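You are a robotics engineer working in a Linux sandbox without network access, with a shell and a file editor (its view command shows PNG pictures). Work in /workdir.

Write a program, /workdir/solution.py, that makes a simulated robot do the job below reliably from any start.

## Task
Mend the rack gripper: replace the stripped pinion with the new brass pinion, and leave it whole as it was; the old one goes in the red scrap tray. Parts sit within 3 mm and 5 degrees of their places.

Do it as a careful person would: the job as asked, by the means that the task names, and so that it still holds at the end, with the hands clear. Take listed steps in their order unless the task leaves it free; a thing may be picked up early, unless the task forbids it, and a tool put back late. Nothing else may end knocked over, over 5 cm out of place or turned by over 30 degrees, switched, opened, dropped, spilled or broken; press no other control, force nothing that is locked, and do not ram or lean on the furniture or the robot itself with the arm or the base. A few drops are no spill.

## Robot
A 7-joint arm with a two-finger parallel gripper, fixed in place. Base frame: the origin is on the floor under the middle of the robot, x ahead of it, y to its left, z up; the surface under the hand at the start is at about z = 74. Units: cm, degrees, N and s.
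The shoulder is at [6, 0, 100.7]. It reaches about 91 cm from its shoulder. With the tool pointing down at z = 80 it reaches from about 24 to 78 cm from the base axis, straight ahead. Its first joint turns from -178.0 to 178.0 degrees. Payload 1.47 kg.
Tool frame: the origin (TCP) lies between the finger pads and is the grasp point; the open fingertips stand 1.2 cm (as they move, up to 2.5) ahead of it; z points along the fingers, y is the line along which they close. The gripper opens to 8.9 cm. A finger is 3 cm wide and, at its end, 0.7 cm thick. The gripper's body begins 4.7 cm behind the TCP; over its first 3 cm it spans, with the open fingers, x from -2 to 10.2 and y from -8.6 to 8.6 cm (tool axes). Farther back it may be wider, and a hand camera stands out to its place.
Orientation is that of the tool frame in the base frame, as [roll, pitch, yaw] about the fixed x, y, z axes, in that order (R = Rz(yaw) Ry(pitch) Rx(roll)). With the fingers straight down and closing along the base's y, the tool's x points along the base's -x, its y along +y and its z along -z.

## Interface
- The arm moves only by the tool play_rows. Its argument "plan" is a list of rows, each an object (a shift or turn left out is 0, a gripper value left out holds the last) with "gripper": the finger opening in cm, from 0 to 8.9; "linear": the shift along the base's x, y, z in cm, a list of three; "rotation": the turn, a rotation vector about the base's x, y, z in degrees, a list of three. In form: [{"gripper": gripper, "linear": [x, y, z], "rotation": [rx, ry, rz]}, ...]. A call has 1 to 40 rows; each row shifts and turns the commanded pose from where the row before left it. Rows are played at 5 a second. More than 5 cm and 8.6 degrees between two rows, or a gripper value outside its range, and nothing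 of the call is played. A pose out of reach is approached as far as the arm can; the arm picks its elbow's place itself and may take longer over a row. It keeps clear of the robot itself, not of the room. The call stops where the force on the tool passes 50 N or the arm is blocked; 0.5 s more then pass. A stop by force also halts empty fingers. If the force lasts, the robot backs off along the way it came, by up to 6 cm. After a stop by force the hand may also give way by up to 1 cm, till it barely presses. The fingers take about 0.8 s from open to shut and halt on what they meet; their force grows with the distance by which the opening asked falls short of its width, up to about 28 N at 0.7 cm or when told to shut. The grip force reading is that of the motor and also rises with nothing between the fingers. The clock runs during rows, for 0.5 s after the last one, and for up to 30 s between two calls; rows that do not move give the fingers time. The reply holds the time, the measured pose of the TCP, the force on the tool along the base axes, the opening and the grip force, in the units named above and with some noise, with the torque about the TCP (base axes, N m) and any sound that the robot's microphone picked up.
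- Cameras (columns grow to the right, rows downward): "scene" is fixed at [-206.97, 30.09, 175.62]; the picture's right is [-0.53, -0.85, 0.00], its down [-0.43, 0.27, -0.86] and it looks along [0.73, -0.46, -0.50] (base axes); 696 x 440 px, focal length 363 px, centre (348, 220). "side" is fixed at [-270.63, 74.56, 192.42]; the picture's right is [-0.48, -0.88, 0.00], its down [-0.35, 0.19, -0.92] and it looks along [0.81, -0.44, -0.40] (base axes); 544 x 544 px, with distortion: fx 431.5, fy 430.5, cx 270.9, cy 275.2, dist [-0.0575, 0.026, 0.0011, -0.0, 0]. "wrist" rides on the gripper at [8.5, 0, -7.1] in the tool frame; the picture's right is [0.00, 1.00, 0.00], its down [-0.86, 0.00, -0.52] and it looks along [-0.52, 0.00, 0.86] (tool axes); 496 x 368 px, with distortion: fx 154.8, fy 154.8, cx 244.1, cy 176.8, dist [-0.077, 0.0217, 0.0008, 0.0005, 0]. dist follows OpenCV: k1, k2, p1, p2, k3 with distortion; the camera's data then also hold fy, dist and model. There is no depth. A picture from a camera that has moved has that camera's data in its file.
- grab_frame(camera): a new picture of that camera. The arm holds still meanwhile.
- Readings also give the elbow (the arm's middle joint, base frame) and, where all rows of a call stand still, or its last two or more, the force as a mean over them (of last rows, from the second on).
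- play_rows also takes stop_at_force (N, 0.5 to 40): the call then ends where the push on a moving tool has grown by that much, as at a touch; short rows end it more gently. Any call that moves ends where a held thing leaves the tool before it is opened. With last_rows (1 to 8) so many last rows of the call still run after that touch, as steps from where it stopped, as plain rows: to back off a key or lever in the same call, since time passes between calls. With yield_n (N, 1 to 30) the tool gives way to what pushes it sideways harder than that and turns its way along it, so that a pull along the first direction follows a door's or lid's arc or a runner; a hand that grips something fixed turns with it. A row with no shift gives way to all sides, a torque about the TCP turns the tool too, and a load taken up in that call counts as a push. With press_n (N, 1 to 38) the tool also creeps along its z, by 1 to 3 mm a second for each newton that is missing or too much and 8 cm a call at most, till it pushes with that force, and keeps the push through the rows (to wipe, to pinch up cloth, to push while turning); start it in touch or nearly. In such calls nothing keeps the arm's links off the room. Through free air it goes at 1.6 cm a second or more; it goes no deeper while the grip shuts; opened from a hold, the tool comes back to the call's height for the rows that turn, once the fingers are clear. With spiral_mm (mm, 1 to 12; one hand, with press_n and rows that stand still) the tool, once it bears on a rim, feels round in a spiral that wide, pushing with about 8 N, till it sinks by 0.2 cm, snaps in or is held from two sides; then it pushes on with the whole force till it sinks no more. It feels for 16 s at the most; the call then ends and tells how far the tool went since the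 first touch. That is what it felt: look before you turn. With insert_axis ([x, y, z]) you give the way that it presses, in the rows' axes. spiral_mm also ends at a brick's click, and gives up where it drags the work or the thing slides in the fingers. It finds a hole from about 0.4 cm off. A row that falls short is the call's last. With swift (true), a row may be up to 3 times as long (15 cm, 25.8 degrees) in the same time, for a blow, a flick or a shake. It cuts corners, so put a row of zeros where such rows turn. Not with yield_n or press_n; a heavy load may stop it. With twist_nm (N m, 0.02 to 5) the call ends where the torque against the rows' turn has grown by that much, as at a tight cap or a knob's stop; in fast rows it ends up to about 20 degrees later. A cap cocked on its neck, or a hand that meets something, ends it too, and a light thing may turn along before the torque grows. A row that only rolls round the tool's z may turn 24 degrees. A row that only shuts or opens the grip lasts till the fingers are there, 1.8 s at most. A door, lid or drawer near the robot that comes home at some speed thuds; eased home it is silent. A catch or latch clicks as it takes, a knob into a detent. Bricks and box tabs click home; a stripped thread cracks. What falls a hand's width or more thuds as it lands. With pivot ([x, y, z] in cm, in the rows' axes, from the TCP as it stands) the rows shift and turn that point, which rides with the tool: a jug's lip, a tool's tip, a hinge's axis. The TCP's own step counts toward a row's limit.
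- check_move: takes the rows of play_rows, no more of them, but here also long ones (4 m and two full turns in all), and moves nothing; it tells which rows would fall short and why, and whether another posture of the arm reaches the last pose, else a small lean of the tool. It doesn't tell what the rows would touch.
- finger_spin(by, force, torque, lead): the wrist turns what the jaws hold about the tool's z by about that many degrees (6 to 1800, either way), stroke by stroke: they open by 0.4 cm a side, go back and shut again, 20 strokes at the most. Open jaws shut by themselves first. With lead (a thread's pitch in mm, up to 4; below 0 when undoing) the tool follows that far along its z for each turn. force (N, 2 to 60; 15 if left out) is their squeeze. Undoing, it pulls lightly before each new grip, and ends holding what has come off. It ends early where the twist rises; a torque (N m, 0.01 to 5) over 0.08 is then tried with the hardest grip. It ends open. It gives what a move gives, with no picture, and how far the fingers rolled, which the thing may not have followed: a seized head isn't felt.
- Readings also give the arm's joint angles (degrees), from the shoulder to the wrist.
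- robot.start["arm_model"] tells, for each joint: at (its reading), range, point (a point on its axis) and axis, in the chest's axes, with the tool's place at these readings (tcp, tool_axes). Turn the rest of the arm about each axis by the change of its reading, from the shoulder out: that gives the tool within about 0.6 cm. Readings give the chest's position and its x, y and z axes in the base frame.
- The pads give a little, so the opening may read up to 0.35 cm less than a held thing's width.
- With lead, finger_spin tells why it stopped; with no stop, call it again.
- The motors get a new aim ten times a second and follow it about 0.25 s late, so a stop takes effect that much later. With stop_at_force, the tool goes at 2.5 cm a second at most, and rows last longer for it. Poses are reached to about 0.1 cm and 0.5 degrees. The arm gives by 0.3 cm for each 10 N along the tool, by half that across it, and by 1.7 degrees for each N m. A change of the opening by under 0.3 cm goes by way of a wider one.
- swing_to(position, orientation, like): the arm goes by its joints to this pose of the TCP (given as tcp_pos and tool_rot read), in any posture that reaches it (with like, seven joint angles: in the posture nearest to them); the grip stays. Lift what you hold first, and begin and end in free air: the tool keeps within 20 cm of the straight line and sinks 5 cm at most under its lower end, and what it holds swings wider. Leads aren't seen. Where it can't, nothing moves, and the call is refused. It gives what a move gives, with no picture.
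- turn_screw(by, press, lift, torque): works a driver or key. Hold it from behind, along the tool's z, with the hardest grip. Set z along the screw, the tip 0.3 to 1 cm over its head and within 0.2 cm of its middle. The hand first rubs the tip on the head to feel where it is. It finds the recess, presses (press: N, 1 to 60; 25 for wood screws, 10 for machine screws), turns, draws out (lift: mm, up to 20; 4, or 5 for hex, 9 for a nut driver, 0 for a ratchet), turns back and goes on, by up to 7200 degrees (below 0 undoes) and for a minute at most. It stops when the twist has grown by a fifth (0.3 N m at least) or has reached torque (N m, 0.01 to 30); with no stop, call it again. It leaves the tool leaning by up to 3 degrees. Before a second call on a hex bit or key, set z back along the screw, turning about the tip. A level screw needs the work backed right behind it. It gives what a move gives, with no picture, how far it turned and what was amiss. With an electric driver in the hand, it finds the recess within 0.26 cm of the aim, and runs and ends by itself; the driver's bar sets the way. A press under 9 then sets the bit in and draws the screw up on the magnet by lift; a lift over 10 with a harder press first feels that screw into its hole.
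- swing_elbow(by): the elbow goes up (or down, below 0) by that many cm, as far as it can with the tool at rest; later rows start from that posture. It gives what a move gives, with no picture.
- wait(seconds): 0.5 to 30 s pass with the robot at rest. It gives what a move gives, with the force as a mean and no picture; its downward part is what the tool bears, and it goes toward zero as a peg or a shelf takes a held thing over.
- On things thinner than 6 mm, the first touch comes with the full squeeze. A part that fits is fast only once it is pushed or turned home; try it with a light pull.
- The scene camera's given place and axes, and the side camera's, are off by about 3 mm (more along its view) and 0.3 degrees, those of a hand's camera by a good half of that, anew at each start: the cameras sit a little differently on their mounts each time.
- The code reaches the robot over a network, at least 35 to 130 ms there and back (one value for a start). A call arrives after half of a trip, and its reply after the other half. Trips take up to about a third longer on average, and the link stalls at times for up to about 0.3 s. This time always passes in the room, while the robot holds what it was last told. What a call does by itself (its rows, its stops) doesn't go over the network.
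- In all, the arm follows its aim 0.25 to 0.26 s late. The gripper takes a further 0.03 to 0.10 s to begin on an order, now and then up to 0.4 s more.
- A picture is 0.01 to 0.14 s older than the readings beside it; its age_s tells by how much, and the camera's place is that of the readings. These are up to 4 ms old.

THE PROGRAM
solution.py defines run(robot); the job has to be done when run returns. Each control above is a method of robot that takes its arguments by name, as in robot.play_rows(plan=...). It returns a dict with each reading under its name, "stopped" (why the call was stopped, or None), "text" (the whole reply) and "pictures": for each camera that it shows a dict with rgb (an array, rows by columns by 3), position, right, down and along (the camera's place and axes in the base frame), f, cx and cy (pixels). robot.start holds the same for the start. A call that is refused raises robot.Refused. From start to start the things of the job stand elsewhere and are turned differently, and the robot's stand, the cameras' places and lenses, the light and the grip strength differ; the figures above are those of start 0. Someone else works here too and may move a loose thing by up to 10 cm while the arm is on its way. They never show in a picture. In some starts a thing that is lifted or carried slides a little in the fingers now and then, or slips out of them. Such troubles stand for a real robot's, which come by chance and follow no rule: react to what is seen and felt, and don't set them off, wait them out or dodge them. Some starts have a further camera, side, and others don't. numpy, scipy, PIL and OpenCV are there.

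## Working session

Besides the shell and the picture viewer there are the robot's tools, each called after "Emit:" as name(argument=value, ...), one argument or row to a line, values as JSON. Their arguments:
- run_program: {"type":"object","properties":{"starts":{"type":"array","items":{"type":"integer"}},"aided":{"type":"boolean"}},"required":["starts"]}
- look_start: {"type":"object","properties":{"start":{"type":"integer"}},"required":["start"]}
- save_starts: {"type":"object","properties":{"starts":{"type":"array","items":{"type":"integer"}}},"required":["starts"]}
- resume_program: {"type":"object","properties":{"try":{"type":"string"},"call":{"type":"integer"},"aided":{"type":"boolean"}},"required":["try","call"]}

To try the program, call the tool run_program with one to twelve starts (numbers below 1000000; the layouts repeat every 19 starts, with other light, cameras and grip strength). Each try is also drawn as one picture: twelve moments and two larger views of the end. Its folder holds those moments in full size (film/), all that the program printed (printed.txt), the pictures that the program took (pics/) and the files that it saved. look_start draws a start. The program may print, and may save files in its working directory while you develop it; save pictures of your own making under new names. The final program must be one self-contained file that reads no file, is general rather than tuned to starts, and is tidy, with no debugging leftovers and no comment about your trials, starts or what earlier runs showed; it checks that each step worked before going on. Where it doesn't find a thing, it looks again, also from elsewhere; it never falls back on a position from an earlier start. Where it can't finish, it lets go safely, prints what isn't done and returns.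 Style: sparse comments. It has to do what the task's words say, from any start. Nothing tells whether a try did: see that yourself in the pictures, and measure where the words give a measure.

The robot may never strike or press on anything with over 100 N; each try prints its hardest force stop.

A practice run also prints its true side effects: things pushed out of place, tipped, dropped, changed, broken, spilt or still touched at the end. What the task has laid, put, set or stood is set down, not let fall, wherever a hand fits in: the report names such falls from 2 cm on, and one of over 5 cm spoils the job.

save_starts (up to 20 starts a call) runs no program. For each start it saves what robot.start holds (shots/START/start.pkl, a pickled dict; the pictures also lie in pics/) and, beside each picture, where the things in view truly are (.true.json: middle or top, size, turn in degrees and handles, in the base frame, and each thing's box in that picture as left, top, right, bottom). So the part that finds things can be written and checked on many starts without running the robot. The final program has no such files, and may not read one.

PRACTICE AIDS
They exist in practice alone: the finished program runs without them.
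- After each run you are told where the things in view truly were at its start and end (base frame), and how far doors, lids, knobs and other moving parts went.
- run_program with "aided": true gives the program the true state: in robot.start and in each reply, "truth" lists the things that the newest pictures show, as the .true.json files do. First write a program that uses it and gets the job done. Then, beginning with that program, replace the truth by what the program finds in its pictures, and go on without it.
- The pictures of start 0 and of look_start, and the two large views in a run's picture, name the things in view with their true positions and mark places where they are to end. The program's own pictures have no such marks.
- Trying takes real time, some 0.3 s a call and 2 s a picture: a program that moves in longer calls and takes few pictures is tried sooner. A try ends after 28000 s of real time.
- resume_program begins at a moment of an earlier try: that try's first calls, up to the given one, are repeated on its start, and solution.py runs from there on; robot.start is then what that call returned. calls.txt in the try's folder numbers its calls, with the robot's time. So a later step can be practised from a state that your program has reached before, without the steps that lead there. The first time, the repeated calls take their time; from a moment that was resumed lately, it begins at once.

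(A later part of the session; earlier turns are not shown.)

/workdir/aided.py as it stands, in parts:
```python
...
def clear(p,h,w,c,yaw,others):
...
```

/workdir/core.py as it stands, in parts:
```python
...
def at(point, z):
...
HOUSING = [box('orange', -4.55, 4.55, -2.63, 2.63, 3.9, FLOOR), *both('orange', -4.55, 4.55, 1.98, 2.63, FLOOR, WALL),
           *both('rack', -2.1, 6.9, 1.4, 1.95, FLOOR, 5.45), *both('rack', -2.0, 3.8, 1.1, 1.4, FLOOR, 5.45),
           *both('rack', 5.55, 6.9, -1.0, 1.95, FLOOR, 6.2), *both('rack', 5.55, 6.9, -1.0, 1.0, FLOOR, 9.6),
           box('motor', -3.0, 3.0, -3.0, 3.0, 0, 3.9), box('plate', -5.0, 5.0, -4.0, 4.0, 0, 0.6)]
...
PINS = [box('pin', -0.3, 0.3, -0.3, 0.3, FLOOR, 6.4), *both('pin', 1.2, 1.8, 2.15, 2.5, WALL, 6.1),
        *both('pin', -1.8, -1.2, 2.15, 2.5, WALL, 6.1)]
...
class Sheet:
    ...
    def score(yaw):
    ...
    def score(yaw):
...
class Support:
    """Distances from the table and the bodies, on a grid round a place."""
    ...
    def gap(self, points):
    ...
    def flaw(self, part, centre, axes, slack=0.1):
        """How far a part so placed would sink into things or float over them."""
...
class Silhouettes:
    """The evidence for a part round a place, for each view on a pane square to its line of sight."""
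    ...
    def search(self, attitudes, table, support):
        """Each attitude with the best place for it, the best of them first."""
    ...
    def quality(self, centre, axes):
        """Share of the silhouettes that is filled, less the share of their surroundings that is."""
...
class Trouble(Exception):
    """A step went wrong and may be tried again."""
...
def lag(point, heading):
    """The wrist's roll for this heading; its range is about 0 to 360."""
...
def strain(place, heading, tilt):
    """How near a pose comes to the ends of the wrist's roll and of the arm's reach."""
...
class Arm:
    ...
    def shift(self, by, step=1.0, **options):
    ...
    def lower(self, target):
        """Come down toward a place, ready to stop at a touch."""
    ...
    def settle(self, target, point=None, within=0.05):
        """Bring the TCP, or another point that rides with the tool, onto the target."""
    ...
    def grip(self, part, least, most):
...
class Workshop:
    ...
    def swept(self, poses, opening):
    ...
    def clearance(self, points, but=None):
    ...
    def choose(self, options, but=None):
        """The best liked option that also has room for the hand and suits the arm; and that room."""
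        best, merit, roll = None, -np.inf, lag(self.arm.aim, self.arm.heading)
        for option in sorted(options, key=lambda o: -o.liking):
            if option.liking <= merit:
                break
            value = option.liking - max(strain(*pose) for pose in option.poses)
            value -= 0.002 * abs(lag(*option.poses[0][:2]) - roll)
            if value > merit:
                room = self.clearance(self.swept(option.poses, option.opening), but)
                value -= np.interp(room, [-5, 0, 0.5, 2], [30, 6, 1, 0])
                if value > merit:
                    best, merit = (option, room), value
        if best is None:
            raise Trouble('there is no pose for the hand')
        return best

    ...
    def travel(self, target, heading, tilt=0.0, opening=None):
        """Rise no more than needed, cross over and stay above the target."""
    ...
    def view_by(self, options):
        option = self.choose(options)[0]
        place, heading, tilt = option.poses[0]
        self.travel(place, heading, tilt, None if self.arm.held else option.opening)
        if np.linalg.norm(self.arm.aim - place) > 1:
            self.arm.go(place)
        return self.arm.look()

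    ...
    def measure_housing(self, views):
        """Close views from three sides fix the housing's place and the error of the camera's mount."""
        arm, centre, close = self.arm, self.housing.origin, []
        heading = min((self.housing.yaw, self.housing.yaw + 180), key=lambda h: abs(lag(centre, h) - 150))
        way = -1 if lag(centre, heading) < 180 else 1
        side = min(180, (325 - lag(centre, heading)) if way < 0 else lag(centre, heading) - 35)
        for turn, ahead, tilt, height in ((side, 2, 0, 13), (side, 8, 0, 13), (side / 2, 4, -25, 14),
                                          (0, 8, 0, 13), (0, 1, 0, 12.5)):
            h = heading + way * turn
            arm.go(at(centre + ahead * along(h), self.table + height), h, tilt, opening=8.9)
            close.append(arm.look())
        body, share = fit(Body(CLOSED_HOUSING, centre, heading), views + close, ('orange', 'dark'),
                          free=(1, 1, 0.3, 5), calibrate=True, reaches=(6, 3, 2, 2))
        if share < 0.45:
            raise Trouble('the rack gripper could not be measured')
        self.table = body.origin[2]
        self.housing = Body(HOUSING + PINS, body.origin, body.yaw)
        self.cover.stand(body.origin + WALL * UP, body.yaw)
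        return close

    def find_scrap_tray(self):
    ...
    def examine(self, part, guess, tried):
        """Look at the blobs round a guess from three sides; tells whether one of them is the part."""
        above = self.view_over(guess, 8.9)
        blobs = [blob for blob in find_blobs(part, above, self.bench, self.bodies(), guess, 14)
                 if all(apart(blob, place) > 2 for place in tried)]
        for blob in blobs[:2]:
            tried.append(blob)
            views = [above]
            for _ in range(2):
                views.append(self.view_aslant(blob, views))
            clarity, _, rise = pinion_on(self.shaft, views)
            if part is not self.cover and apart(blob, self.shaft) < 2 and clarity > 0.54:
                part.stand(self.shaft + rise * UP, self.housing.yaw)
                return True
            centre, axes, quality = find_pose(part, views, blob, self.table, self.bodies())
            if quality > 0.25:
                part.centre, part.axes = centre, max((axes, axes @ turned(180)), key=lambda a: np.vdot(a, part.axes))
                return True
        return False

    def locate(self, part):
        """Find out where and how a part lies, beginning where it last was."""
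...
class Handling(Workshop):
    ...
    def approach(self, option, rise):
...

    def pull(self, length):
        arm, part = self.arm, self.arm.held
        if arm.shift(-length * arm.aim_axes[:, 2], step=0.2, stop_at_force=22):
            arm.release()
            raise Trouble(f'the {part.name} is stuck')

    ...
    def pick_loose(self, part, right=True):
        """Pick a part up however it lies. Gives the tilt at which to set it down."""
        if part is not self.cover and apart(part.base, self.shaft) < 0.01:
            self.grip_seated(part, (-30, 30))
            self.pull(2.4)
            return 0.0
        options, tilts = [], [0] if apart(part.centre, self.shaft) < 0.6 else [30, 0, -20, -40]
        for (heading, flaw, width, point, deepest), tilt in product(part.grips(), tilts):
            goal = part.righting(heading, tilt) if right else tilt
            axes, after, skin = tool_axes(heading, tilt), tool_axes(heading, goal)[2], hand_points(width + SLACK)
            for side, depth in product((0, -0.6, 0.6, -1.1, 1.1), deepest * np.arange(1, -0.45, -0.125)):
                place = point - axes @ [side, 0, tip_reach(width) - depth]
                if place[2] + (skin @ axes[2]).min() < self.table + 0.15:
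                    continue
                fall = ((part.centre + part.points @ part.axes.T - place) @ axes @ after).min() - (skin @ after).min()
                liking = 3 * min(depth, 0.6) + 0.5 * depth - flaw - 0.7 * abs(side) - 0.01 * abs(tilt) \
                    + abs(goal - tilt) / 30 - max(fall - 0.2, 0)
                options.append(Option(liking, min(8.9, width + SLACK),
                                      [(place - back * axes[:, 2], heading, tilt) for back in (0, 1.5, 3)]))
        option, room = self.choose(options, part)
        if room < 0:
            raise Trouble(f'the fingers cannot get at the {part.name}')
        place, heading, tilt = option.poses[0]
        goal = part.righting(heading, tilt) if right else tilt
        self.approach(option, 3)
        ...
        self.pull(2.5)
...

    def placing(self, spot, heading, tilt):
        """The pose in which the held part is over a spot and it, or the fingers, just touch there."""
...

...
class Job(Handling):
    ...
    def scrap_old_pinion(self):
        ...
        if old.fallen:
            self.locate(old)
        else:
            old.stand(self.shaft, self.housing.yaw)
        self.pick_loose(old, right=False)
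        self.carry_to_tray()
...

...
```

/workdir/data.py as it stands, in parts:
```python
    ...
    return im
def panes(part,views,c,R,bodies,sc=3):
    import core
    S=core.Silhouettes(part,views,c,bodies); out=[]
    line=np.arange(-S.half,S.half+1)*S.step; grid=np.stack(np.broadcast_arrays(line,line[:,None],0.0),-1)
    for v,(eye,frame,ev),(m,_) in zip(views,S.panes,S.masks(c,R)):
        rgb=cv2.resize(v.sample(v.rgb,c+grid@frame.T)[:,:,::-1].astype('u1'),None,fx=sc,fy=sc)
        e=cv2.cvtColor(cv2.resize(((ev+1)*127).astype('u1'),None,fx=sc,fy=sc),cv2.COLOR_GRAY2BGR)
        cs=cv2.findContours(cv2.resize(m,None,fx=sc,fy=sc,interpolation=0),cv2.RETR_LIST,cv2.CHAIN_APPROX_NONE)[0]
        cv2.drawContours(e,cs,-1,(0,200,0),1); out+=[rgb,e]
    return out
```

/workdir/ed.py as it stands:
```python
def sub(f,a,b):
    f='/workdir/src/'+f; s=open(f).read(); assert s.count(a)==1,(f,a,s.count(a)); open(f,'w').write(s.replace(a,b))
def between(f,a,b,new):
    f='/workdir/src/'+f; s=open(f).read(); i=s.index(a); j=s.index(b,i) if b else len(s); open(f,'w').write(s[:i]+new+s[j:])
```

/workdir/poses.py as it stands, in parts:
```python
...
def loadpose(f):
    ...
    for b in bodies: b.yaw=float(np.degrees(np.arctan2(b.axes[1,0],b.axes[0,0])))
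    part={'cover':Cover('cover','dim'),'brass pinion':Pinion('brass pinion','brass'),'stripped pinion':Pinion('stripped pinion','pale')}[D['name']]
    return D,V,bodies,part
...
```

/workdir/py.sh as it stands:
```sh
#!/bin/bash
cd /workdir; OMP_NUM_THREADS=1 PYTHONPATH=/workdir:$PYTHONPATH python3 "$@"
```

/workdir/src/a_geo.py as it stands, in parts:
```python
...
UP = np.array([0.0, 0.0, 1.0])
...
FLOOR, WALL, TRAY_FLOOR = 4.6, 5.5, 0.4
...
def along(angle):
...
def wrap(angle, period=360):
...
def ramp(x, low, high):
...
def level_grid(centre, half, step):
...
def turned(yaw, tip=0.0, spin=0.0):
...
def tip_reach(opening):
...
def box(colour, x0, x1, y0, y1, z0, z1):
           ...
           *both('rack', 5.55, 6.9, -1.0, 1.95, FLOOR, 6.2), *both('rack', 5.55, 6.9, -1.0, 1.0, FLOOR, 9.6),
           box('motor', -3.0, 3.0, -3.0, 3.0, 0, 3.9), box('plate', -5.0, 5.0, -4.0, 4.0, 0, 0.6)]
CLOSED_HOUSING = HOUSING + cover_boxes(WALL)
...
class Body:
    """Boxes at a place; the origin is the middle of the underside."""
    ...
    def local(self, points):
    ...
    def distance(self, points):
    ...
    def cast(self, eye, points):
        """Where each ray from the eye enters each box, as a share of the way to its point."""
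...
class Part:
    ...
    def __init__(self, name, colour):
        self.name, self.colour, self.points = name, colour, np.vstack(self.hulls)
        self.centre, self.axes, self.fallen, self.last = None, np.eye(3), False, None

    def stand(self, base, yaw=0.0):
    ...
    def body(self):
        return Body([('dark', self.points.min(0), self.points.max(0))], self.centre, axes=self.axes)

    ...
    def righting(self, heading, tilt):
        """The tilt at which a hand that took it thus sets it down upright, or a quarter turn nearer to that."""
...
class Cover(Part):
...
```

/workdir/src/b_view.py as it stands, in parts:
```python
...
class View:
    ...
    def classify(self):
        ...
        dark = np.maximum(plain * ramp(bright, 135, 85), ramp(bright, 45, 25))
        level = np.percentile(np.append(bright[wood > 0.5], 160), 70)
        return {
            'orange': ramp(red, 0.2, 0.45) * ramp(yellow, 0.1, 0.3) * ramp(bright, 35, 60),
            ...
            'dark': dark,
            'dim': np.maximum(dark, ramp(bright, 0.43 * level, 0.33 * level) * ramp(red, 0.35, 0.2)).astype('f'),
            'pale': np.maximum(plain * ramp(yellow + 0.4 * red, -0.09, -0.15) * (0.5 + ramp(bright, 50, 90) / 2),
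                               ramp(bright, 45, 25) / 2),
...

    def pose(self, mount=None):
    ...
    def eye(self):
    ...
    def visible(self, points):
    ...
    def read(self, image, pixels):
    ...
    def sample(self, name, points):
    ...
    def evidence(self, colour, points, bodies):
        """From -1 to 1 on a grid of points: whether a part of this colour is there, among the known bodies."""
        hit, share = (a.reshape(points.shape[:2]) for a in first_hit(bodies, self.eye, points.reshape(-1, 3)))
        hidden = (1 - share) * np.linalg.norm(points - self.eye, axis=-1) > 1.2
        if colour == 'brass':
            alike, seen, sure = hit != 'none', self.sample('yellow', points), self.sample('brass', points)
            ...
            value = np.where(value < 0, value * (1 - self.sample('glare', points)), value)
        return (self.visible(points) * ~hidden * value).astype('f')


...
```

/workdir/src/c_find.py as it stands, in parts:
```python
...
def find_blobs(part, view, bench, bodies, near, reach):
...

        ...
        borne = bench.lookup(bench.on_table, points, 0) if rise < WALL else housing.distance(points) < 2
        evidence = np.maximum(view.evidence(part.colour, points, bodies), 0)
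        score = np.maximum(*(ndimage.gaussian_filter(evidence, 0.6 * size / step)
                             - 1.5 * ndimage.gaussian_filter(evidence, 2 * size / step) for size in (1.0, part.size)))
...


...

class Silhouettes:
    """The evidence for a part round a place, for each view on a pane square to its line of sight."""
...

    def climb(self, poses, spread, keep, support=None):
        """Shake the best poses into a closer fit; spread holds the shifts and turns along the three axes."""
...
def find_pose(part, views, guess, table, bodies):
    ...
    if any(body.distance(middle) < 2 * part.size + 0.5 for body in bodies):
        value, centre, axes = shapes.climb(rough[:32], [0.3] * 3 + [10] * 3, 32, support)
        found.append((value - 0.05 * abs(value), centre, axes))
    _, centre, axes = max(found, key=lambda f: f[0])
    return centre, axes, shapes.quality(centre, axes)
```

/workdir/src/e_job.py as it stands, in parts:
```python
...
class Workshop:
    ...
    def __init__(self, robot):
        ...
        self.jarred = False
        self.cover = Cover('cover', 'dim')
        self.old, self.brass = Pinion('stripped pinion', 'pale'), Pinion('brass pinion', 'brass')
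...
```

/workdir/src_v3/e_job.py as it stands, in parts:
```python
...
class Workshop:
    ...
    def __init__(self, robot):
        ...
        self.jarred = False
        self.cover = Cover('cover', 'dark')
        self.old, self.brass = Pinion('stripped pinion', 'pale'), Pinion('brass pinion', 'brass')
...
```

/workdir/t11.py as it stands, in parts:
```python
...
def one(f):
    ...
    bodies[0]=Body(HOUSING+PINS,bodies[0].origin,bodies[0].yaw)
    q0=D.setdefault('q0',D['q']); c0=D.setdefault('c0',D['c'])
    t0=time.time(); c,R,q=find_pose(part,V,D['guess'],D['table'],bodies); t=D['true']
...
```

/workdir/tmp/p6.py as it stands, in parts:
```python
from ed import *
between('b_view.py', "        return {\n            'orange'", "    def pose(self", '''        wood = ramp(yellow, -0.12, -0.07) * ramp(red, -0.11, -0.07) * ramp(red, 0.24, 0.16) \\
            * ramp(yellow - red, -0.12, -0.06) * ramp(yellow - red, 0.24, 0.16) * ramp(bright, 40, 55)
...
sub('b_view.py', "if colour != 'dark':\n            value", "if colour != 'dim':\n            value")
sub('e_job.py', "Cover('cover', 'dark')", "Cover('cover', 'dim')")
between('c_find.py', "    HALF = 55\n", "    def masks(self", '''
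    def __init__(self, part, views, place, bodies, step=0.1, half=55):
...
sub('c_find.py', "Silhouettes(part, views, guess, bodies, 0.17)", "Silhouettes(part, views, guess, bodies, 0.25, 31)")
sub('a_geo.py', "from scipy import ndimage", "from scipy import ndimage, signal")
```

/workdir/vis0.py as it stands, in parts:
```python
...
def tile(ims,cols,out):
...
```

View /workdir/tmp/a.png

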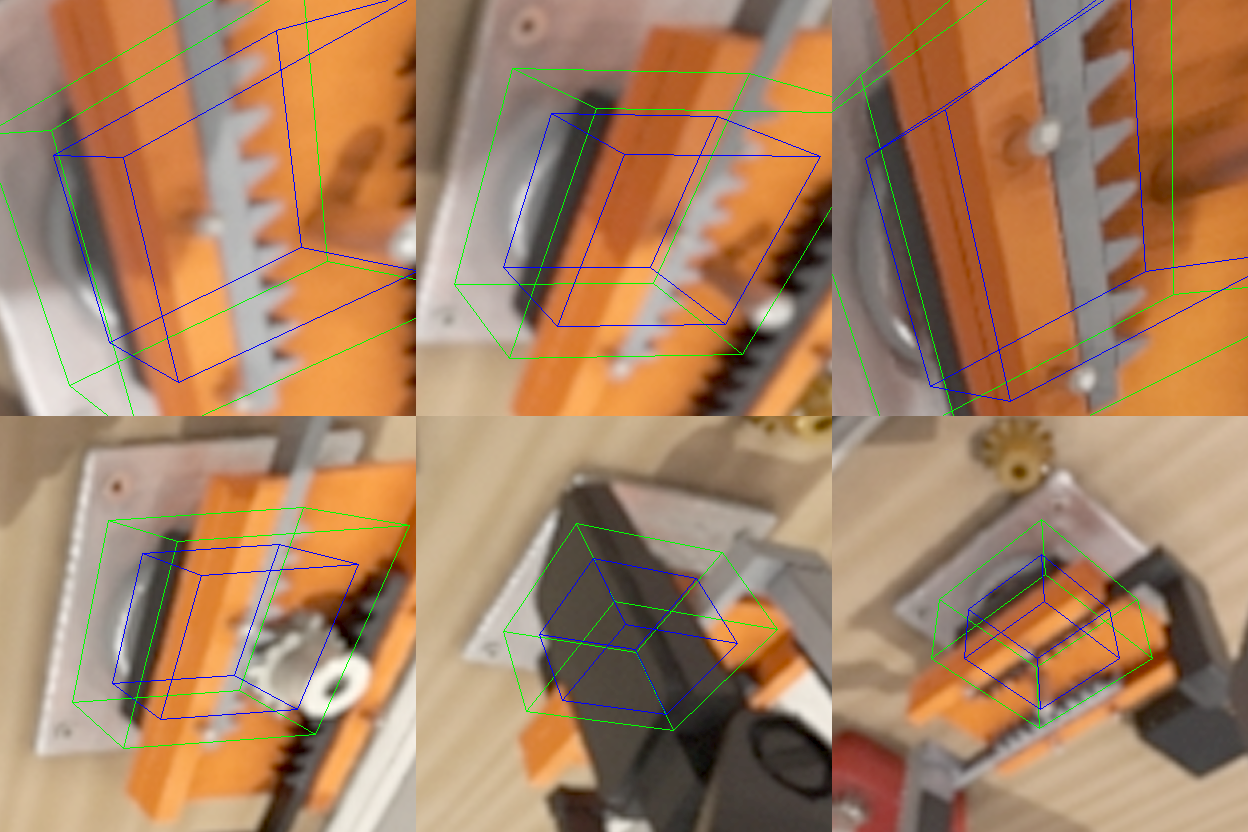

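```bash
cd /workdir && cat > tmp/p7.py <<'EOF'
from ed import *
sub('a_geo.py', "box('motor', -3.0, 3.0, -3.0, 3.0, 0, 3.9), box('plate', -5.0, 5.0, -4.0, 4.0, 0, 0.6)]",
 "box('motor', -2.7, 2.7, -1.6, 1.6, 0, 3.9), box('motor', -2.2, 2.2, -2.2, 2.2, 0, 1.2),\n           box('plate', -5.0, 5.0, -4.0, 4.0, 0, 0.6)]")
EOF
./py.sh tmp/p7.py && ./build.sh && ./py.sh t11.py runs/029_start58/pose_{15,38,62,84,109,134}.pk && ./py.sh poses.py runs/029_start58/pose_{15,38,62,84}.pk
```

```text
029/58/15 cov loc [-1.8 -4.2  4.8] err 2.4 (was 4.3) tilt 57/72 q 0.24 (0.00) 7.7s
029/58/38 cov loc [-1.7 -1.5  5.4] err 2.3 (was 9.9) tilt 66/72 q -0.08 (-0.95) 6.6s
029/58/62 cov loc [-2.3 -4.1  5.4] err 3.0 (was 2.9) tilt 112/72 q 0.41 (0.00) 6.7s
029/58/84 cov loc [-2.3 -3.7  5.5] err 2.8 (was 4.4) tilt 113/72 q 0.23 (0.00) 6.8s
029/58/109 cov loc [-1.8 -3.8  6.4] err 3.1 (was 4.3) tilt 107/72 q 0.22 (0.00) 5.6s
029/58/134 cov loc [-1.5 -3.3  6.5] err 2.8 (was 4.3) tilt 97/72 q 0.13 (0.00) 5.3s
```

View /workdir/tmp/a.png

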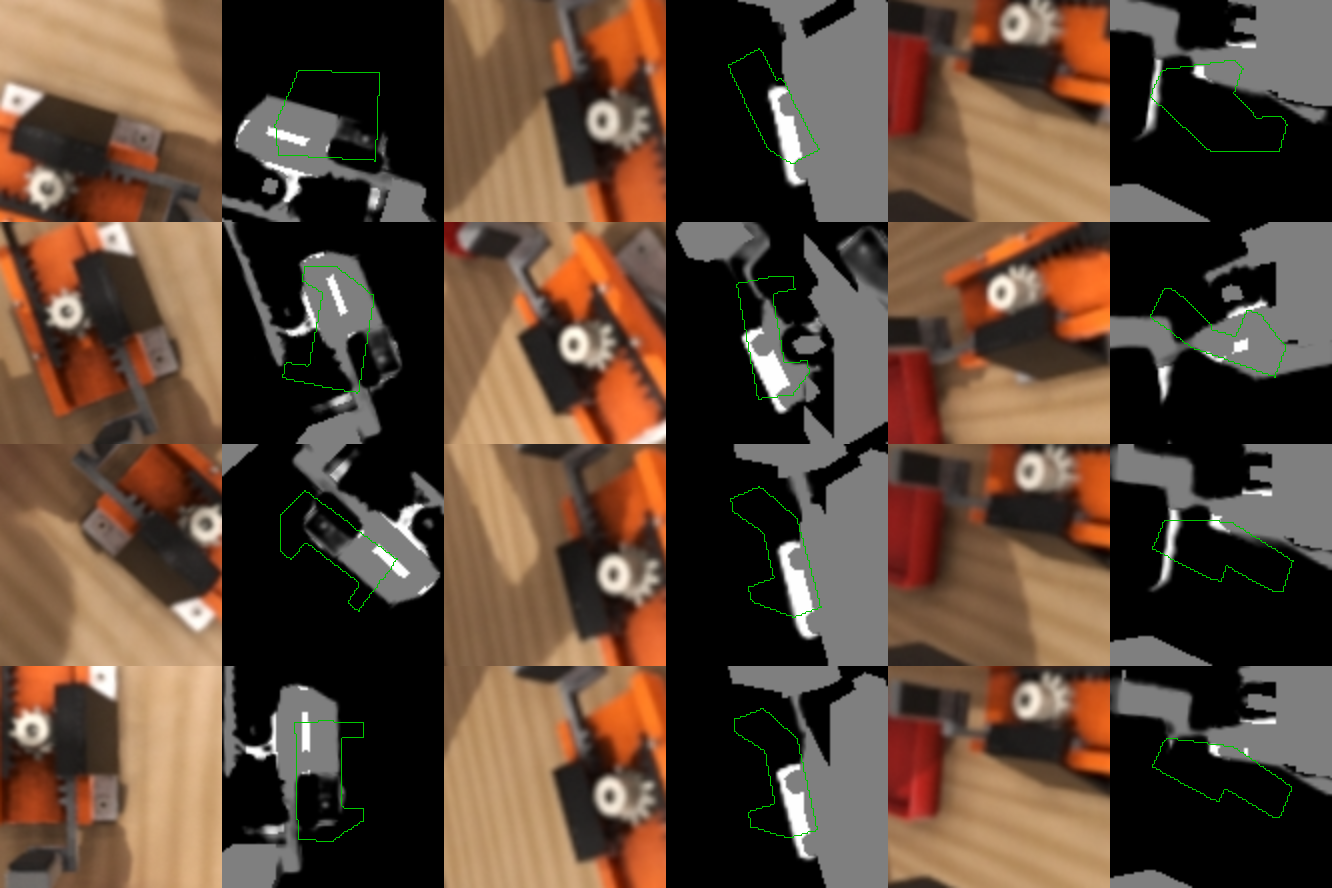

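```bash
cd /workdir && cat > tmp/v.py <<'EOF'
from poses import *
for n in (15,38,62,84):
    D,V,bodies,part=loadpose(f'runs/029_start58/pose_{n}.pk'); bodies[0]=Body(HOUSING+PINS,bodies[0].origin,bodies[0].yaw)
    c=np.array(D['true']['centre']); R=turned(45,-72,90); g=D['guess']
    sup=Support(g,D['table'],bodies); S=Silhouettes(part,V,c,bodies); Sr=Silhouettes(part,V,g,bodies,.25,31)
    P=c+part.points@R.T; gp=sup.gap(P)
    print(n,bodies[0].local(g).round(1),'true score %.0f q %.2f rough %.1f flaw %.2f'%(S.score(c,R),S.quality(c,R),Sr.score(c,R),sup.flaw(part,c,R)),bodies[0].local(P[gp.argmin()]).round(2))
    att=[turned(yaw, tip, spin) for tip in range(0, 181, 20) for spin in part.spins for yaw in np.linspace(0, 360, 1 + int(17 * along(tip)[1]), endpoint=False)]
    for cc,RR in Sr.search(att,D['table'],sup)[:4]: print('   ',bodies[0].local(cc).round(1),'%.0f'%np.degrees(np.arccos(RR[2,2])),'%.1f %.2f'%(Sr.score(cc,RR),sup.flaw(part,cc,RR,.3)))
EOF
./py.sh tmp/v.py
```

```text
15 [-0.3 -1.4  6.2] true score -401 q -0.21 rough -219.4 flaw 0.00 [-1.1  -2.73  5.66]
    [1.8 1.9 2.6] 80 -191.2 0.12
    [1.2 2.5 2.6] 100 -210.3 0.03
    [2.  1.7 2. ] 80 -193.8 0.01
    [ 2.  -0.9  4.1] 80 -247.9 0.00
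38 [-0.3 -1.6  6.2] true score -231 q -0.13 rough -207.7 flaw 0.00 [ 1.1  -2.72  5.66]
    [ 2.2 -0.9  3.8] 80 -237.0 0.00
    [ 0.1 -0.9  5.3] 60 -241.8 0.00
    [-1.2 -2.6  5.9] 100 -235.7 0.00
    [ 0.3 -2.4  4.4] 80 -203.6 0.00
62 [-0.3 -1.4  6.2] true score -307 q -0.17 rough -198.9 flaw 0.00 [-1.1  -2.73  5.66]
    [1.8 1.9 2.6] 80 -202.9 0.12
    [-1.2 -1.9  5. ] 80 -226.9 0.00
    [2.2 1.5 2.3] 80 -217.7 0.00
    [ 2.  -0.9  3.8] 80 -235.6 0.00
84 [-0.2 -1.7  6.2] true score -596 q -0.29 rough -229.7 flaw 0.00 [ 1.1  -2.72  5.66]
    [1.5 2.  2.6] 80 -195.4 0.05
    [2.1 1.3 2.6] 80 -214.5 0.01
    [1.1 2.4 2.6] 100 -209.6 0.05
    [ 2.1 -0.8  3.8] 80 -234.9 0.00
```

```bash
cd /workdir && cat > tmp/p8.py <<'EOF'
from ed import *
sub('b_view.py', '''        """From -1 to 1 on a grid of points: whether a part of this colour is there, among the known bodies."""
''', '''        """From -1 to 1 on a grid of points: whether a part of this colour shows there, among the known bodies.

        Also gives the share of the way to each point at which one of the bodies stands."""
''')
sub('b_view.py', "        hidden = (1 - share) * np.linalg.norm(points - self.eye, axis=-1) > 1.2\n", "")
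sub('b_view.py', "return (self.visible(points) * ~hidden * value).astype('f')", "return (self.visible(points) * value).astype('f'), share")
sub('c_find.py', '''        evidence = np.maximum(view.evidence(part.colour, points, bodies), 0)
''', '''        evidence, share = view.evidence(part.colour, points, bodies)
        evidence = np.maximum(evidence, 0) * ((1 - share) * np.linalg.norm(points - view.eye, axis=-1) < 1.2)
''')
between('c_find.py', "class Silhouettes:", "    def climb(self", '''Pane = namedtuple('Pane', 'eye frame points evidence share')


class Silhouettes:
    """The evidence for a part round a place, for each view on a pane square to its line of sight."""

    def __init__(self, part, views, place, bodies, step=0.1, half=55):
        self.part, self.place, self.step, self.half, self.panes = part, place, step, half, []
        self.bounds = [('part', part.points.min(0) - 0.2, part.points.max(0) + 0.2)]
        for view in views:
            ray = place - view.eye
            frame = turned(*np.degrees([np.arctan2(ray[1], ray[0]), np.arctan2(np.hypot(*ray[:2]), ray[2])]))
            points = place + level_grid(np.zeros(3), half * step, step) @ frame.T
            self.panes.append(Pane(view.eye, frame, points, *view.evidence(part.colour, points, bodies)))

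    def pixels(self, pane, points):
        p = (points - pane.eye) @ pane.frame
        return p[:, :2] / p[:, 2:] * ((self.place - pane.eye) @ pane.frame[:, 2] / self.step) + self.half

    def mask(self, pane, centre, axes):
        mask = np.zeros(pane.evidence.shape, np.uint8)
        for hull in self.part.hulls:
            corners = np.int32(8 * self.pixels(pane, centre + hull @ axes.T))
            cv2.fillConvexPoly(mask, cv2.convexHull(corners), 1, shift=3)
        return mask

    def covered(self, centre, axes):
        """The evidence within the part's silhouettes; it is 0 where a body would hide the part."""
        values, bounds = [], Body(self.bounds, centre, axes=axes)
        for pane in self.panes:
            inside = self.mask(pane, centre, axes) > 0
            value, share = pane.evidence[inside], pane.share[inside]
            body = share < 1.5
            if body.any():
                value[body] *= bounds.cast(pane.eye, pane.points[inside][body])[:, 0] < share[body]
            values.append(value)
        return np.concatenate(values)

    def score(self, centre, axes):
        return float(self.covered(centre, axes).sum())

    def quality(self, centre, axes):
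        """Share of the silhouettes that is filled, less the share of their surroundings that is."""
        values, spill = self.covered(centre, axes), []
        for pane in self.panes:
            outer, inner = (cv2.dilate(self.mask(pane, centre, axes), np.ones((n, n))) for n in (19, 7))
            spill += list(np.maximum(pane.evidence[outer > inner], 0))
        return values.sum() / (1 + (0.2 + 0.8 * np.abs(values)).sum()) - 2 * sum(spill) / (len(spill) + 1)

    def search(self, attitudes, table, support):
        """Each attitude with the best place for it, the best of them first."""
        line = np.arange(-4, 4.1, 0.3)
        places = at(self.place, table) + np.array(list(product(line, line, np.arange(0.8, 9, 0.3))))
        places = places[support.gap(places) > -0.3]
        cells = [self.pixels(pane, places).round().astype(int).clip(0, 2 * self.half) @ [1, 2 * self.half + 1]
                 for pane in self.panes]
        lenient = [pane.evidence * np.where((pane.evidence < 0) & (pane.share < 1.2), 0.3, 1) for pane in self.panes]
        found = []
        for axes in attitudes:
            votes = sum(signal.fftconvolve(evidence, self.mask(pane, self.place, axes)[::-1, ::-1], 'same').take(cell)
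                        for pane, evidence, cell in zip(self.panes, lenient, cells))
            top = np.argpartition(-votes, 100)[:100]
            flaws = 5 * self.part.size * support.flaw(self.part, places[top], axes, 0.3) / self.step ** 2
            best = (votes[top] - flaws).argmax()
            found.append((self.score(places[top[best]], axes) - flaws[best], places[top[best]], axes))
        return [pose[1:] for pose in sorted(found, key=lambda f: -f[0])]

''')
sub('c_find.py', '''        value, centre, axes = shapes.climb(rough[:32], [0.3] * 3 + [10] * 3, 32, support)
''', '''        seeds = [pose for pose in rough if np.linalg.norm(pose[0] - middle) < 2][:60]
        value, centre, axes = shapes.climb(seeds, [0.3] * 3 + [10] * 3, 24, support)
''')
sub('c_find.py', "return centre, axes, shapes.quality(centre, axes)", "return centre, axes, Silhouettes(part, views, centre, bodies).quality(centre, axes)")
EOF
./py.sh tmp/p8.py && ./build.sh && python3 - <<'EOF'
s=open('/workdir/data.py').read()
i=s.index('def panes')
s=s[:i]+'''def panes(part,views,c,R,bodies,sc=3):
    import core
    S=core.Silhouettes(part,views,c,bodies); out=[]
    for v,P in zip(views,S.panes):
        rgb=cv2.resize(v.sample(v.rgb,P.points)[:,:,::-1].astype('u1'),None,fx=sc,fy=sc)
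        e=cv2.cvtColor(cv2.resize(((P.evidence+1)*127).astype('u1'),None,fx=sc,fy=sc),cv2.COLOR_GRAY2BGR)
        cs=cv2.findContours(cv2.resize(S.mask(P,c,R),None,fx=sc,fy=sc,interpolation=0),cv2.RETR_LIST,cv2.CHAIN_APPROX_NONE)[0]
        cv2.drawContours(e,cs,-1,(0,200,0),1); out+=[rgb,e]
    return out
'''
open('/workdir/data.py','w').write(s)
EOF
./py.sh t11.py runs/029_start57/pose_{13,16,25}.pk runs/029_start58/pose_{15,38,62,84,109,103}.pk runs/029_start59/pose_{13,19}.pk runs/029_start60/pose_{13,24,38,41}.pk runs/029_start61/pose_{21,24,37,39,43,52,62}.pk runs/026_start19/pose_{15,25}.pk runs/026_start25/pose_{13,29,32}.pk
```

```text
029/57/13 cov loc [ -3.5 -12.6   0.8] err 0.1 (was 0.1) tilt 180/180 q 0.86 (0.69) 9.5s
029/57/16 cov loc [ -0.5 -31.3   0.8] err 17.1 (was 12.1) tilt 180/90 q -0.48 (-0.28) 9.0s
029/57/25 cov loc [-36.3   7.9   2.7] err 39.1 (was 39.2) tilt 90/90 q 0.27 (0.25) 7.8s
029/58/15 cov loc [-0.3 -2.2  3.9] err 0.7 (was 4.3) tilt 86/72 q 0.01 (0.00) 17.7s
029/58/38 cov loc [-0.6 -2.9  2.7] err 1.7 (was 9.9) tilt 90/72 q 0.16 (-0.95) 19.6s
029/58/62 cov loc [-0.2 -2.4  3.8] err 0.5 (was 2.9) tilt 85/72 q 0.05 (0.00) 19.9s
029/58/84 cov loc [-0.3 -2.6  3.4] err 0.9 (was 4.4) tilt 98/72 q -0.07 (0.00) 18.4s
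029/58/109 cov loc [-0.3 -2.6  3.5] err 0.8 (was 4.3) tilt 81/72 q -0.06 (0.00) 17.2s
029/58/103 cov loc [-32.8 -27.4   0.8] err 41.2 (was 41.6) tilt 0/72 q -0.03 (0.24) 7.4s
029/59/13 str loc [-4.8  1.4  6.4] err 0.6 (was 0.6) tilt 86/51 q 0.43 (0.43) 7.6s
029/59/19 str loc [-4.7  0.5  5.5] err 0.3 (was 0.4) tilt 92/75 q 0.68 (0.59) 7.3s
029/60/13 str loc [-1.5 -0.3  6. ] err 0.2 (was 0.2) tilt 67/75 q 0.60 (0.60) 8.0s
029/60/24 bra loc [-2.4  0.1  5.7] err 0.1 (was 0.1) tilt 124/118 q 0.49 (0.51) 8.6s
029/60/38 cov loc [ 2.3 -0.4  6.8] err 0.1 (was 0.3) tilt 11/11 q 0.68 (0.61) 19.0s
029/60/41 cov loc [  1.6 -12.6   0.8] err 0.2 (was 0.1) tilt 0/0 q 0.94 (0.86) 7.6s
029/61/21 bra loc [-0.9  0.7  6.4] err 0.1 (was 0.4) tilt 76/67 q 0.64 (0.66) 7.3s
029/61/24 bra loc [ 8.8 -9.6  1.1] err 0.1 (was 0.1) tilt 118/119 q 0.90 (0.91) 3.4s
029/61/37 cov loc [-8.4 12.3  0.8] err 15.9 (was 15.9) tilt 180/0 q -0.06 (-0.05) 10.1s
029/61/39 cov loc [ 0.2 -0.   7. ] err 0.6 (was 0.1) tilt 31/0 q 0.42 (0.21) 15.6s
029/61/43 cov loc [-0.1  0.3  6.5] err 0.3 (was 0.4) tilt 5/0 q 0.36 (0.24) 15.7s
029/61/52 cov loc [-0.1  0.2  6.9] err 0.5 (was 0.2) tilt 19/0 q 0.32 (0.21) 13.3s
029/61/62 cov loc [-0.   0.3  6.6] err 0.3 (was 0.3) tilt 9/0 q 0.36 (0.28) 13.1s
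026/19/15 cov loc [-0.1  0.   6.3] err 0.2 (was 0.3) tilt 5/0 q 0.46 (0.33) 14.3s
026/19/25 str loc [-11.4 -15.4   1.2] err 0.2 (was 0.2) tilt 90/105 q 0.62 (0.63) 2.5s
026/25/13 str loc [-7.9 -0.3  1.2] err 0.2 (was 0.2) tilt 90/105 q 0.61 (0.60) 4.8s
026/25/29 cov loc [-3.3 -8.8  0.8] err 0.1 (was 0.1) tilt 180/180 q 0.88 (0.77) 9.1s
026/25/32 cov loc [ -3.1 -13.4   2.7] err 0.1 (was 0.2) tilt 90/90 q 0.79 (0.61) 7.6s
```

```bash
cd /workdir && cat > tmp/v.py <<'EOF'
from poses import *
ims=[]
for n in (15,38,84):
    D,V,bodies,part=loadpose(f'runs/029_start58/pose_{n}.pk'); bodies[0]=Body(HOUSING+PINS,bodies[0].origin,bodies[0].yaw)
    c=np.array(D['true']['centre']); R=turned(45,-72,90)
    ims+=panes(part,V,c,R,bodies,sc=2); S=Silhouettes(part,V,c,bodies); print(S.score(c,R),S.quality(c,R),S.score(D['c'],D['R']))
tile(ims,6,'tmp/a.png')
EOF
./py.sh tmp/v.py
```

```text
-503.98150634765625 -0.24348369 52.841033935546875
-330.8050537109375 -0.16006458 216.97055053710938
-688.4430541992188 -0.3092295 -42.11144256591797
```

View /workdir/tmp/a.png

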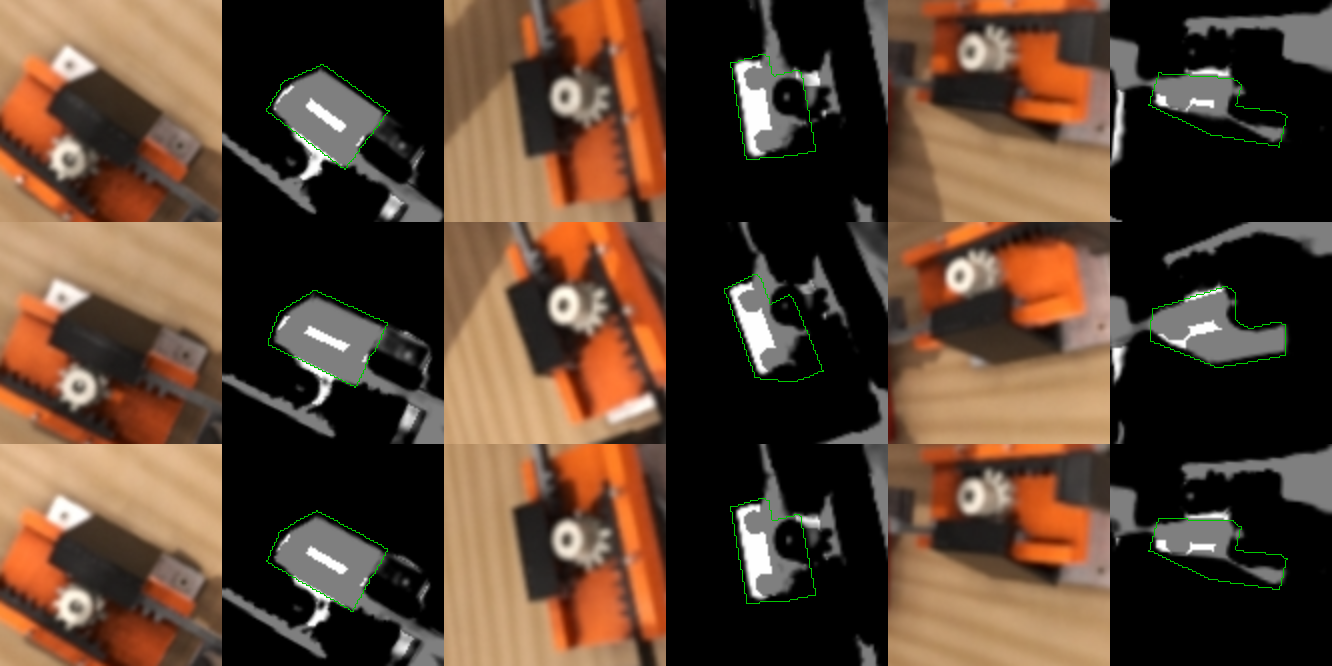

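```bash
cd /workdir && cat > tmp/p9.py <<'EOF'
from ed import *
sub('a_geo.py', '''        self.centre, self.axes, self.fallen, self.last = None, np.eye(3), False, None
''', '''        self.boxes = [('dark', hull.min(0), hull.max(0)) for hull in self.hulls]
        self.centre, self.axes, self.fallen, self.last = None, np.eye(3), False, None
''')
sub('a_geo.py', "Body([('dark', self.points.min(0), self.points.max(0))], self.centre, axes=self.axes)", "Body(self.boxes, self.centre, axes=self.axes)")
sub('c_find.py', "        self.bounds = [('part', part.points.min(0) - 0.2, part.points.max(0) + 0.2)]\n", "        self.bounds = [(colour, low - 0.1, high + 0.1) for colour, low, high in part.boxes]\n")
sub('c_find.py', "pane.points[inside][body])[:, 0] < share[body]", "pane.points[inside][body]).min(1) < share[body]")
sub('b_view.py', '''        level = np.percentile(np.append(bright[wood > 0.5], 160), 70)
''', '''        level = float(np.percentile(np.append(bright[wood > 0.5], 160), 70))
        black = ramp(bright, 0.43 * level, 0.33 * level) * ramp(red, 0.35, 0.2)
        black = (black + cv2.dilate(black, np.ones((3, 3)))) / 2
''')
sub('b_view.py', '''            'dim': np.maximum(dark, ramp(bright, 0.43 * level, 0.33 * level) * ramp(red, 0.35, 0.2)).astype('f'),
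''', '''            'black': black,
''')
between('b_view.py', "        if colour == 'brass':", "        return (self.visible(points) * value)", '''        alike = ~np.isin(hit, ('none', 'orange', 'red'))
        if colour == 'brass':
            alike, seen, sure = hit != 'none', self.sample('yellow', points), self.sample('brass', points)
            doubtful = sure - (1 - sure) * (1 - 0.75 * seen)
        elif colour == 'pale':
            seen = np.where(ndimage.binary_erosion(hit != 'none'), *(self.sample(c, points) for c in ('untinted', 'pale')))
            doubtful = seen - 1
        else:
            dark, black = self.sample('dark', points), self.sample('black', points)
            alike, seen = alike & (hit != 'plate'), np.maximum(black, dark * np.where(hit == 'plate', 0.5, 1))
            doubtful = np.maximum(black, dark) - 1
        value = np.where(ndimage.binary_dilation(alike, iterations=2), doubtful, 2 * seen - 1)
        if colour != 'dark':
            value = np.where(value < 0, value * (1 - self.sample('glare', points)), value)
''')
sub('e_job.py', "Cover('cover', 'dim')", "Cover('cover', 'dark')")
EOF
./py.sh tmp/p9.py && ./build.sh && sed -i "s/Cover('cover','dim')/Cover('cover','dark')/" poses.py && sed -i "s/^    q0=D.setdefault/    if part.name=='cover' and int(f.split('_')[-1][:-3])<30 and '61' not in f and '25\/' not in f or 'start58' in f:\n        o=Pinion('o','pale'); o.stand(bodies[0].origin+FLOOR*UP,bodies[0].yaw); bodies.append(o.body)\n    q0=D.setdefault/" t11.py &&
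./py.sh t11.py runs/029_start57/pose_{13,25}.pk runs/029_start58/pose_{15,38,62,84,109,103}.pk runs/029_start59/pose_{13,19}.pk runs/029_start60/pose_{13,24,38,41}.pk runs/029_start61/pose_{21,37,39,43,52,62}.pk runs/026_start19/pose_15.pk runs/026_start25/pose_{29,32}.pk
```

```text
029/57/13 cov loc [ -3.4 -12.6   0.8] err 0.1 (was 0.1) tilt 180/180 q 0.94 (0.69) 8.8s
029/57/25 cov loc [-36.3   7.9   2.7] err 39.0 (was 39.2) tilt 90/90 q 0.28 (0.25) 6.9s
029/58/15 cov loc [-0.2 -2.5  3.9] err 0.4 (was 4.3) tilt 78/72 q 0.46 (0.00) 25.0s
029/58/38 cov loc [-0.1 -2.5  3.9] err 0.4 (was 9.9) tilt 75/72 q 0.62 (-0.95) 25.2s
029/58/62 cov loc [-0.2 -2.6  3.8] err 0.5 (was 2.9) tilt 80/72 q 0.52 (0.00) 22.4s
029/58/84 cov loc [-0.2 -2.6  3.6] err 0.6 (was 4.4) tilt 79/72 q 0.44 (0.00) 22.3s
029/58/109 cov loc [-0.1 -2.6  3.7] err 0.6 (was 4.3) tilt 80/72 q 0.45 (0.00) 23.6s
029/58/103 cov loc [-32.8 -27.4   0.8] err 41.2 (was 41.6) tilt 0/72 q 0.03 (0.24) 5.5s
029/59/13 str loc [-4.8  1.4  6.4] err 0.6 (was 0.6) tilt 86/51 q 0.43 (0.43) 7.0s
029/59/19 str loc [-4.7  0.4  5.5] err 0.3 (was 0.4) tilt 95/75 q 0.66 (0.59) 8.8s
029/60/13 str loc [-1.5 -0.3  6. ] err 0.2 (was 0.2) tilt 72/75 q 0.59 (0.60) 9.6s
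029/60/24 bra loc [-2.4  0.1  5.7] err 0.0 (was 0.1) tilt 123/118 q 0.49 (0.51) 9.7s
029/60/38 cov loc [ 2.4 -0.3  6.9] err 0.2 (was 0.3) tilt 14/11 q 0.72 (0.61) 27.6s
029/60/41 cov loc [  1.6 -12.6   0.8] err 0.2 (was 0.1) tilt 0/0 q 0.96 (0.86) 10.8s
029/61/21 bra loc [-0.9  0.6  6.4] err 0.1 (was 0.4) tilt 78/67 q 0.65 (0.66) 10.7s
029/61/37 cov loc [-8.5 12.2  0.8] err 15.8 (was 15.9) tilt 180/0 q -0.03 (-0.05) 9.5s
029/61/39 cov loc [0.1 0.  6.4] err 0.1 (was 0.1) tilt 9/0 q 0.40 (0.21) 26.5s
029/61/43 cov loc [-0.1  0.2  6.7] err 0.3 (was 0.4) tilt 4/0 q 0.39 (0.24) 26.8s
029/61/52 cov loc [-0.1  0.2  6.8] err 0.4 (was 0.2) tilt 12/0 q 0.43 (0.21) 29.3s
029/61/62 cov loc [-0.   0.2  6.5] err 0.2 (was 0.3) tilt 1/0 q 0.42 (0.28) 27.6s
026/19/15 cov loc [-0.   0.   6.5] err 0.1 (was 0.3) tilt 4/0 q 0.47 (0.33) 29.9s
026/25/29 cov loc [-3.3 -8.8  0.8] err 0.1 (was 0.1) tilt 180/180 q 0.95 (0.77) 10.8s
026/25/32 cov loc [ -3.1 -13.5   2.7] err 0.1 (was 0.2) tilt 90/90 q 0.89 (0.61) 7.4s
```

```bash
cd /workdir && cat > tmp/p10.py <<'EOF'
from ed import *
between('e_job.py', "            value = option.liking - max(strain(*pose) for pose in option.poses)", "                room = self.clearance(self.swept(option", '''            effort = max(strain(*pose) for pose in option.poses)
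            value = option.liking - effort - 0.002 * abs(lag(*option.poses[0][:2]) - roll)
            if value > merit and effort < 20:
''')
sub('e_job.py', '''        option = self.choose(options)[0]
        place, heading, tilt = option.poses[0]
        self.travel(place, heading, tilt, None''', '''        option, room = self.choose(options)
        if room < 0:
            raise Trouble('there is no room to look from')
        place, heading, tilt = option.poses[0]
        self.travel(place, heading, tilt, None''')
sub('e_job.py', "if quality > 0.25:", "if quality > (0.3 if self.housing.distance(centre) < 3 else 0.42):")
sub('e_job.py', '''        self.cover.stand(body.origin + WALL * UP, body.yaw)
''', '''        self.cover.stand(body.origin + WALL * UP, body.yaw)
        self.old.stand(self.shaft, body.yaw)
''')
sub('e_job.py', '''            self.locate(old)
        else:
            old.stand(self.shaft, self.housing.yaw)
''', '''            self.locate(old)
''')
sub('e_job.py', '''                    + abs(goal - tilt) / 30 - max(fall - 0.2, 0)
''', '''                    + abs(goal - tilt) / 30 - max(fall - 0.2, 0) - missed
''')
sub('e_job.py', '''            for side, depth in product((0, -0.6''', '''            missed = sum(t == tilt and abs(wrap(h - heading, 180)) < 20 for h, t in part.missed)
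            for side, depth in product((0, -0.6''')
between('e_job.py', "        if room < 0:\n            raise Trouble(f'the fingers cannot get", "    def placing(", '''        if room < -0.3:
            raise Trouble(f'the fingers cannot get at the {part.name}')
        place, heading, tilt = option.poses[0]
        goal = part.righting(heading, tilt) if right else tilt
        part.missed.append((heading, tilt))
        self.approach(option, 3)
        self.feel_down(part, place)
        self.arm.grip(part, 0.25, option.opening - 0.15)
        self.pull(2.5)
        part.missed.clear()
        return goal

''')
sub('e_job.py', '''    def pull(self, length):''', '''    def feel_down(self, part, place):
        """Come down to a grip; a shallow one goes on toward the part's middle until the fingertips touch."""
        arm, ahead = self.arm, self.arm.aim_axes[:, 2]
        deeper = np.clip((part.centre - place) @ ahead - tip_reach(arm.opening) + 0.3, 0, 0.8)
        arm.lower(place - ahead)
        arm.settle(place - ahead, within=0.1)
        if arm.shift((1 + deeper) * ahead, step=0.15, stop_at_force=4):
            arm.shift(-0.15 * ahead)

    def pull(self, length):''')
sub('a_geo.py', "self.centre, self.axes, self.fallen, self.last = None, np.eye(3), False, None", "self.centre, self.axes, self.last = None, np.eye(3), None\n        self.fallen, self.missed = False, []")
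EOF
./py.sh tmp/p10.py && ./build.sh dev "cov=1,str=1,bra=1,low=1" && grep -n "def choose" -A 20 core.py
```

```text
963:    def choose(self, options, but=None):
964-        """The best liked option that also has room for the hand and suits the arm; and that room."""
965-        best, merit, roll = None, -np.inf, lag(self.arm.aim, self.arm.heading)
966-        for option in sorted(options, key=lambda o: -o.liking):
967-            if option.liking <= merit:
968-                break
969-            effort = max(strain(*pose) for pose in option.poses)
970-            value = option.liking - effort - 0.002 * abs(lag(*option.poses[0][:2]) - roll)
971-            if value > merit and effort < 20:
972-                room = self.clearance(self.swept(option.poses, option.opening), but)
973-                value -= np.interp(room, [-5, 0, 0.5, 2], [30, 6, 1, 0])
974-                if value > merit:
975-                    best, merit = (option, room), value
976-        if best is None:
977-            raise Trouble('there is no pose for the hand')
978-        return best
979-
980-    def rise(self):
981-        """Go high over the table; a twisted or overstretched arm takes its usual posture there."""
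982-        arm = self.arm
983-        top = at(SHOULDER + min(apart(arm.aim, SHOULDER), 58) * along(azimuth(arm.aim)), self.table + HIGH - 2)
```

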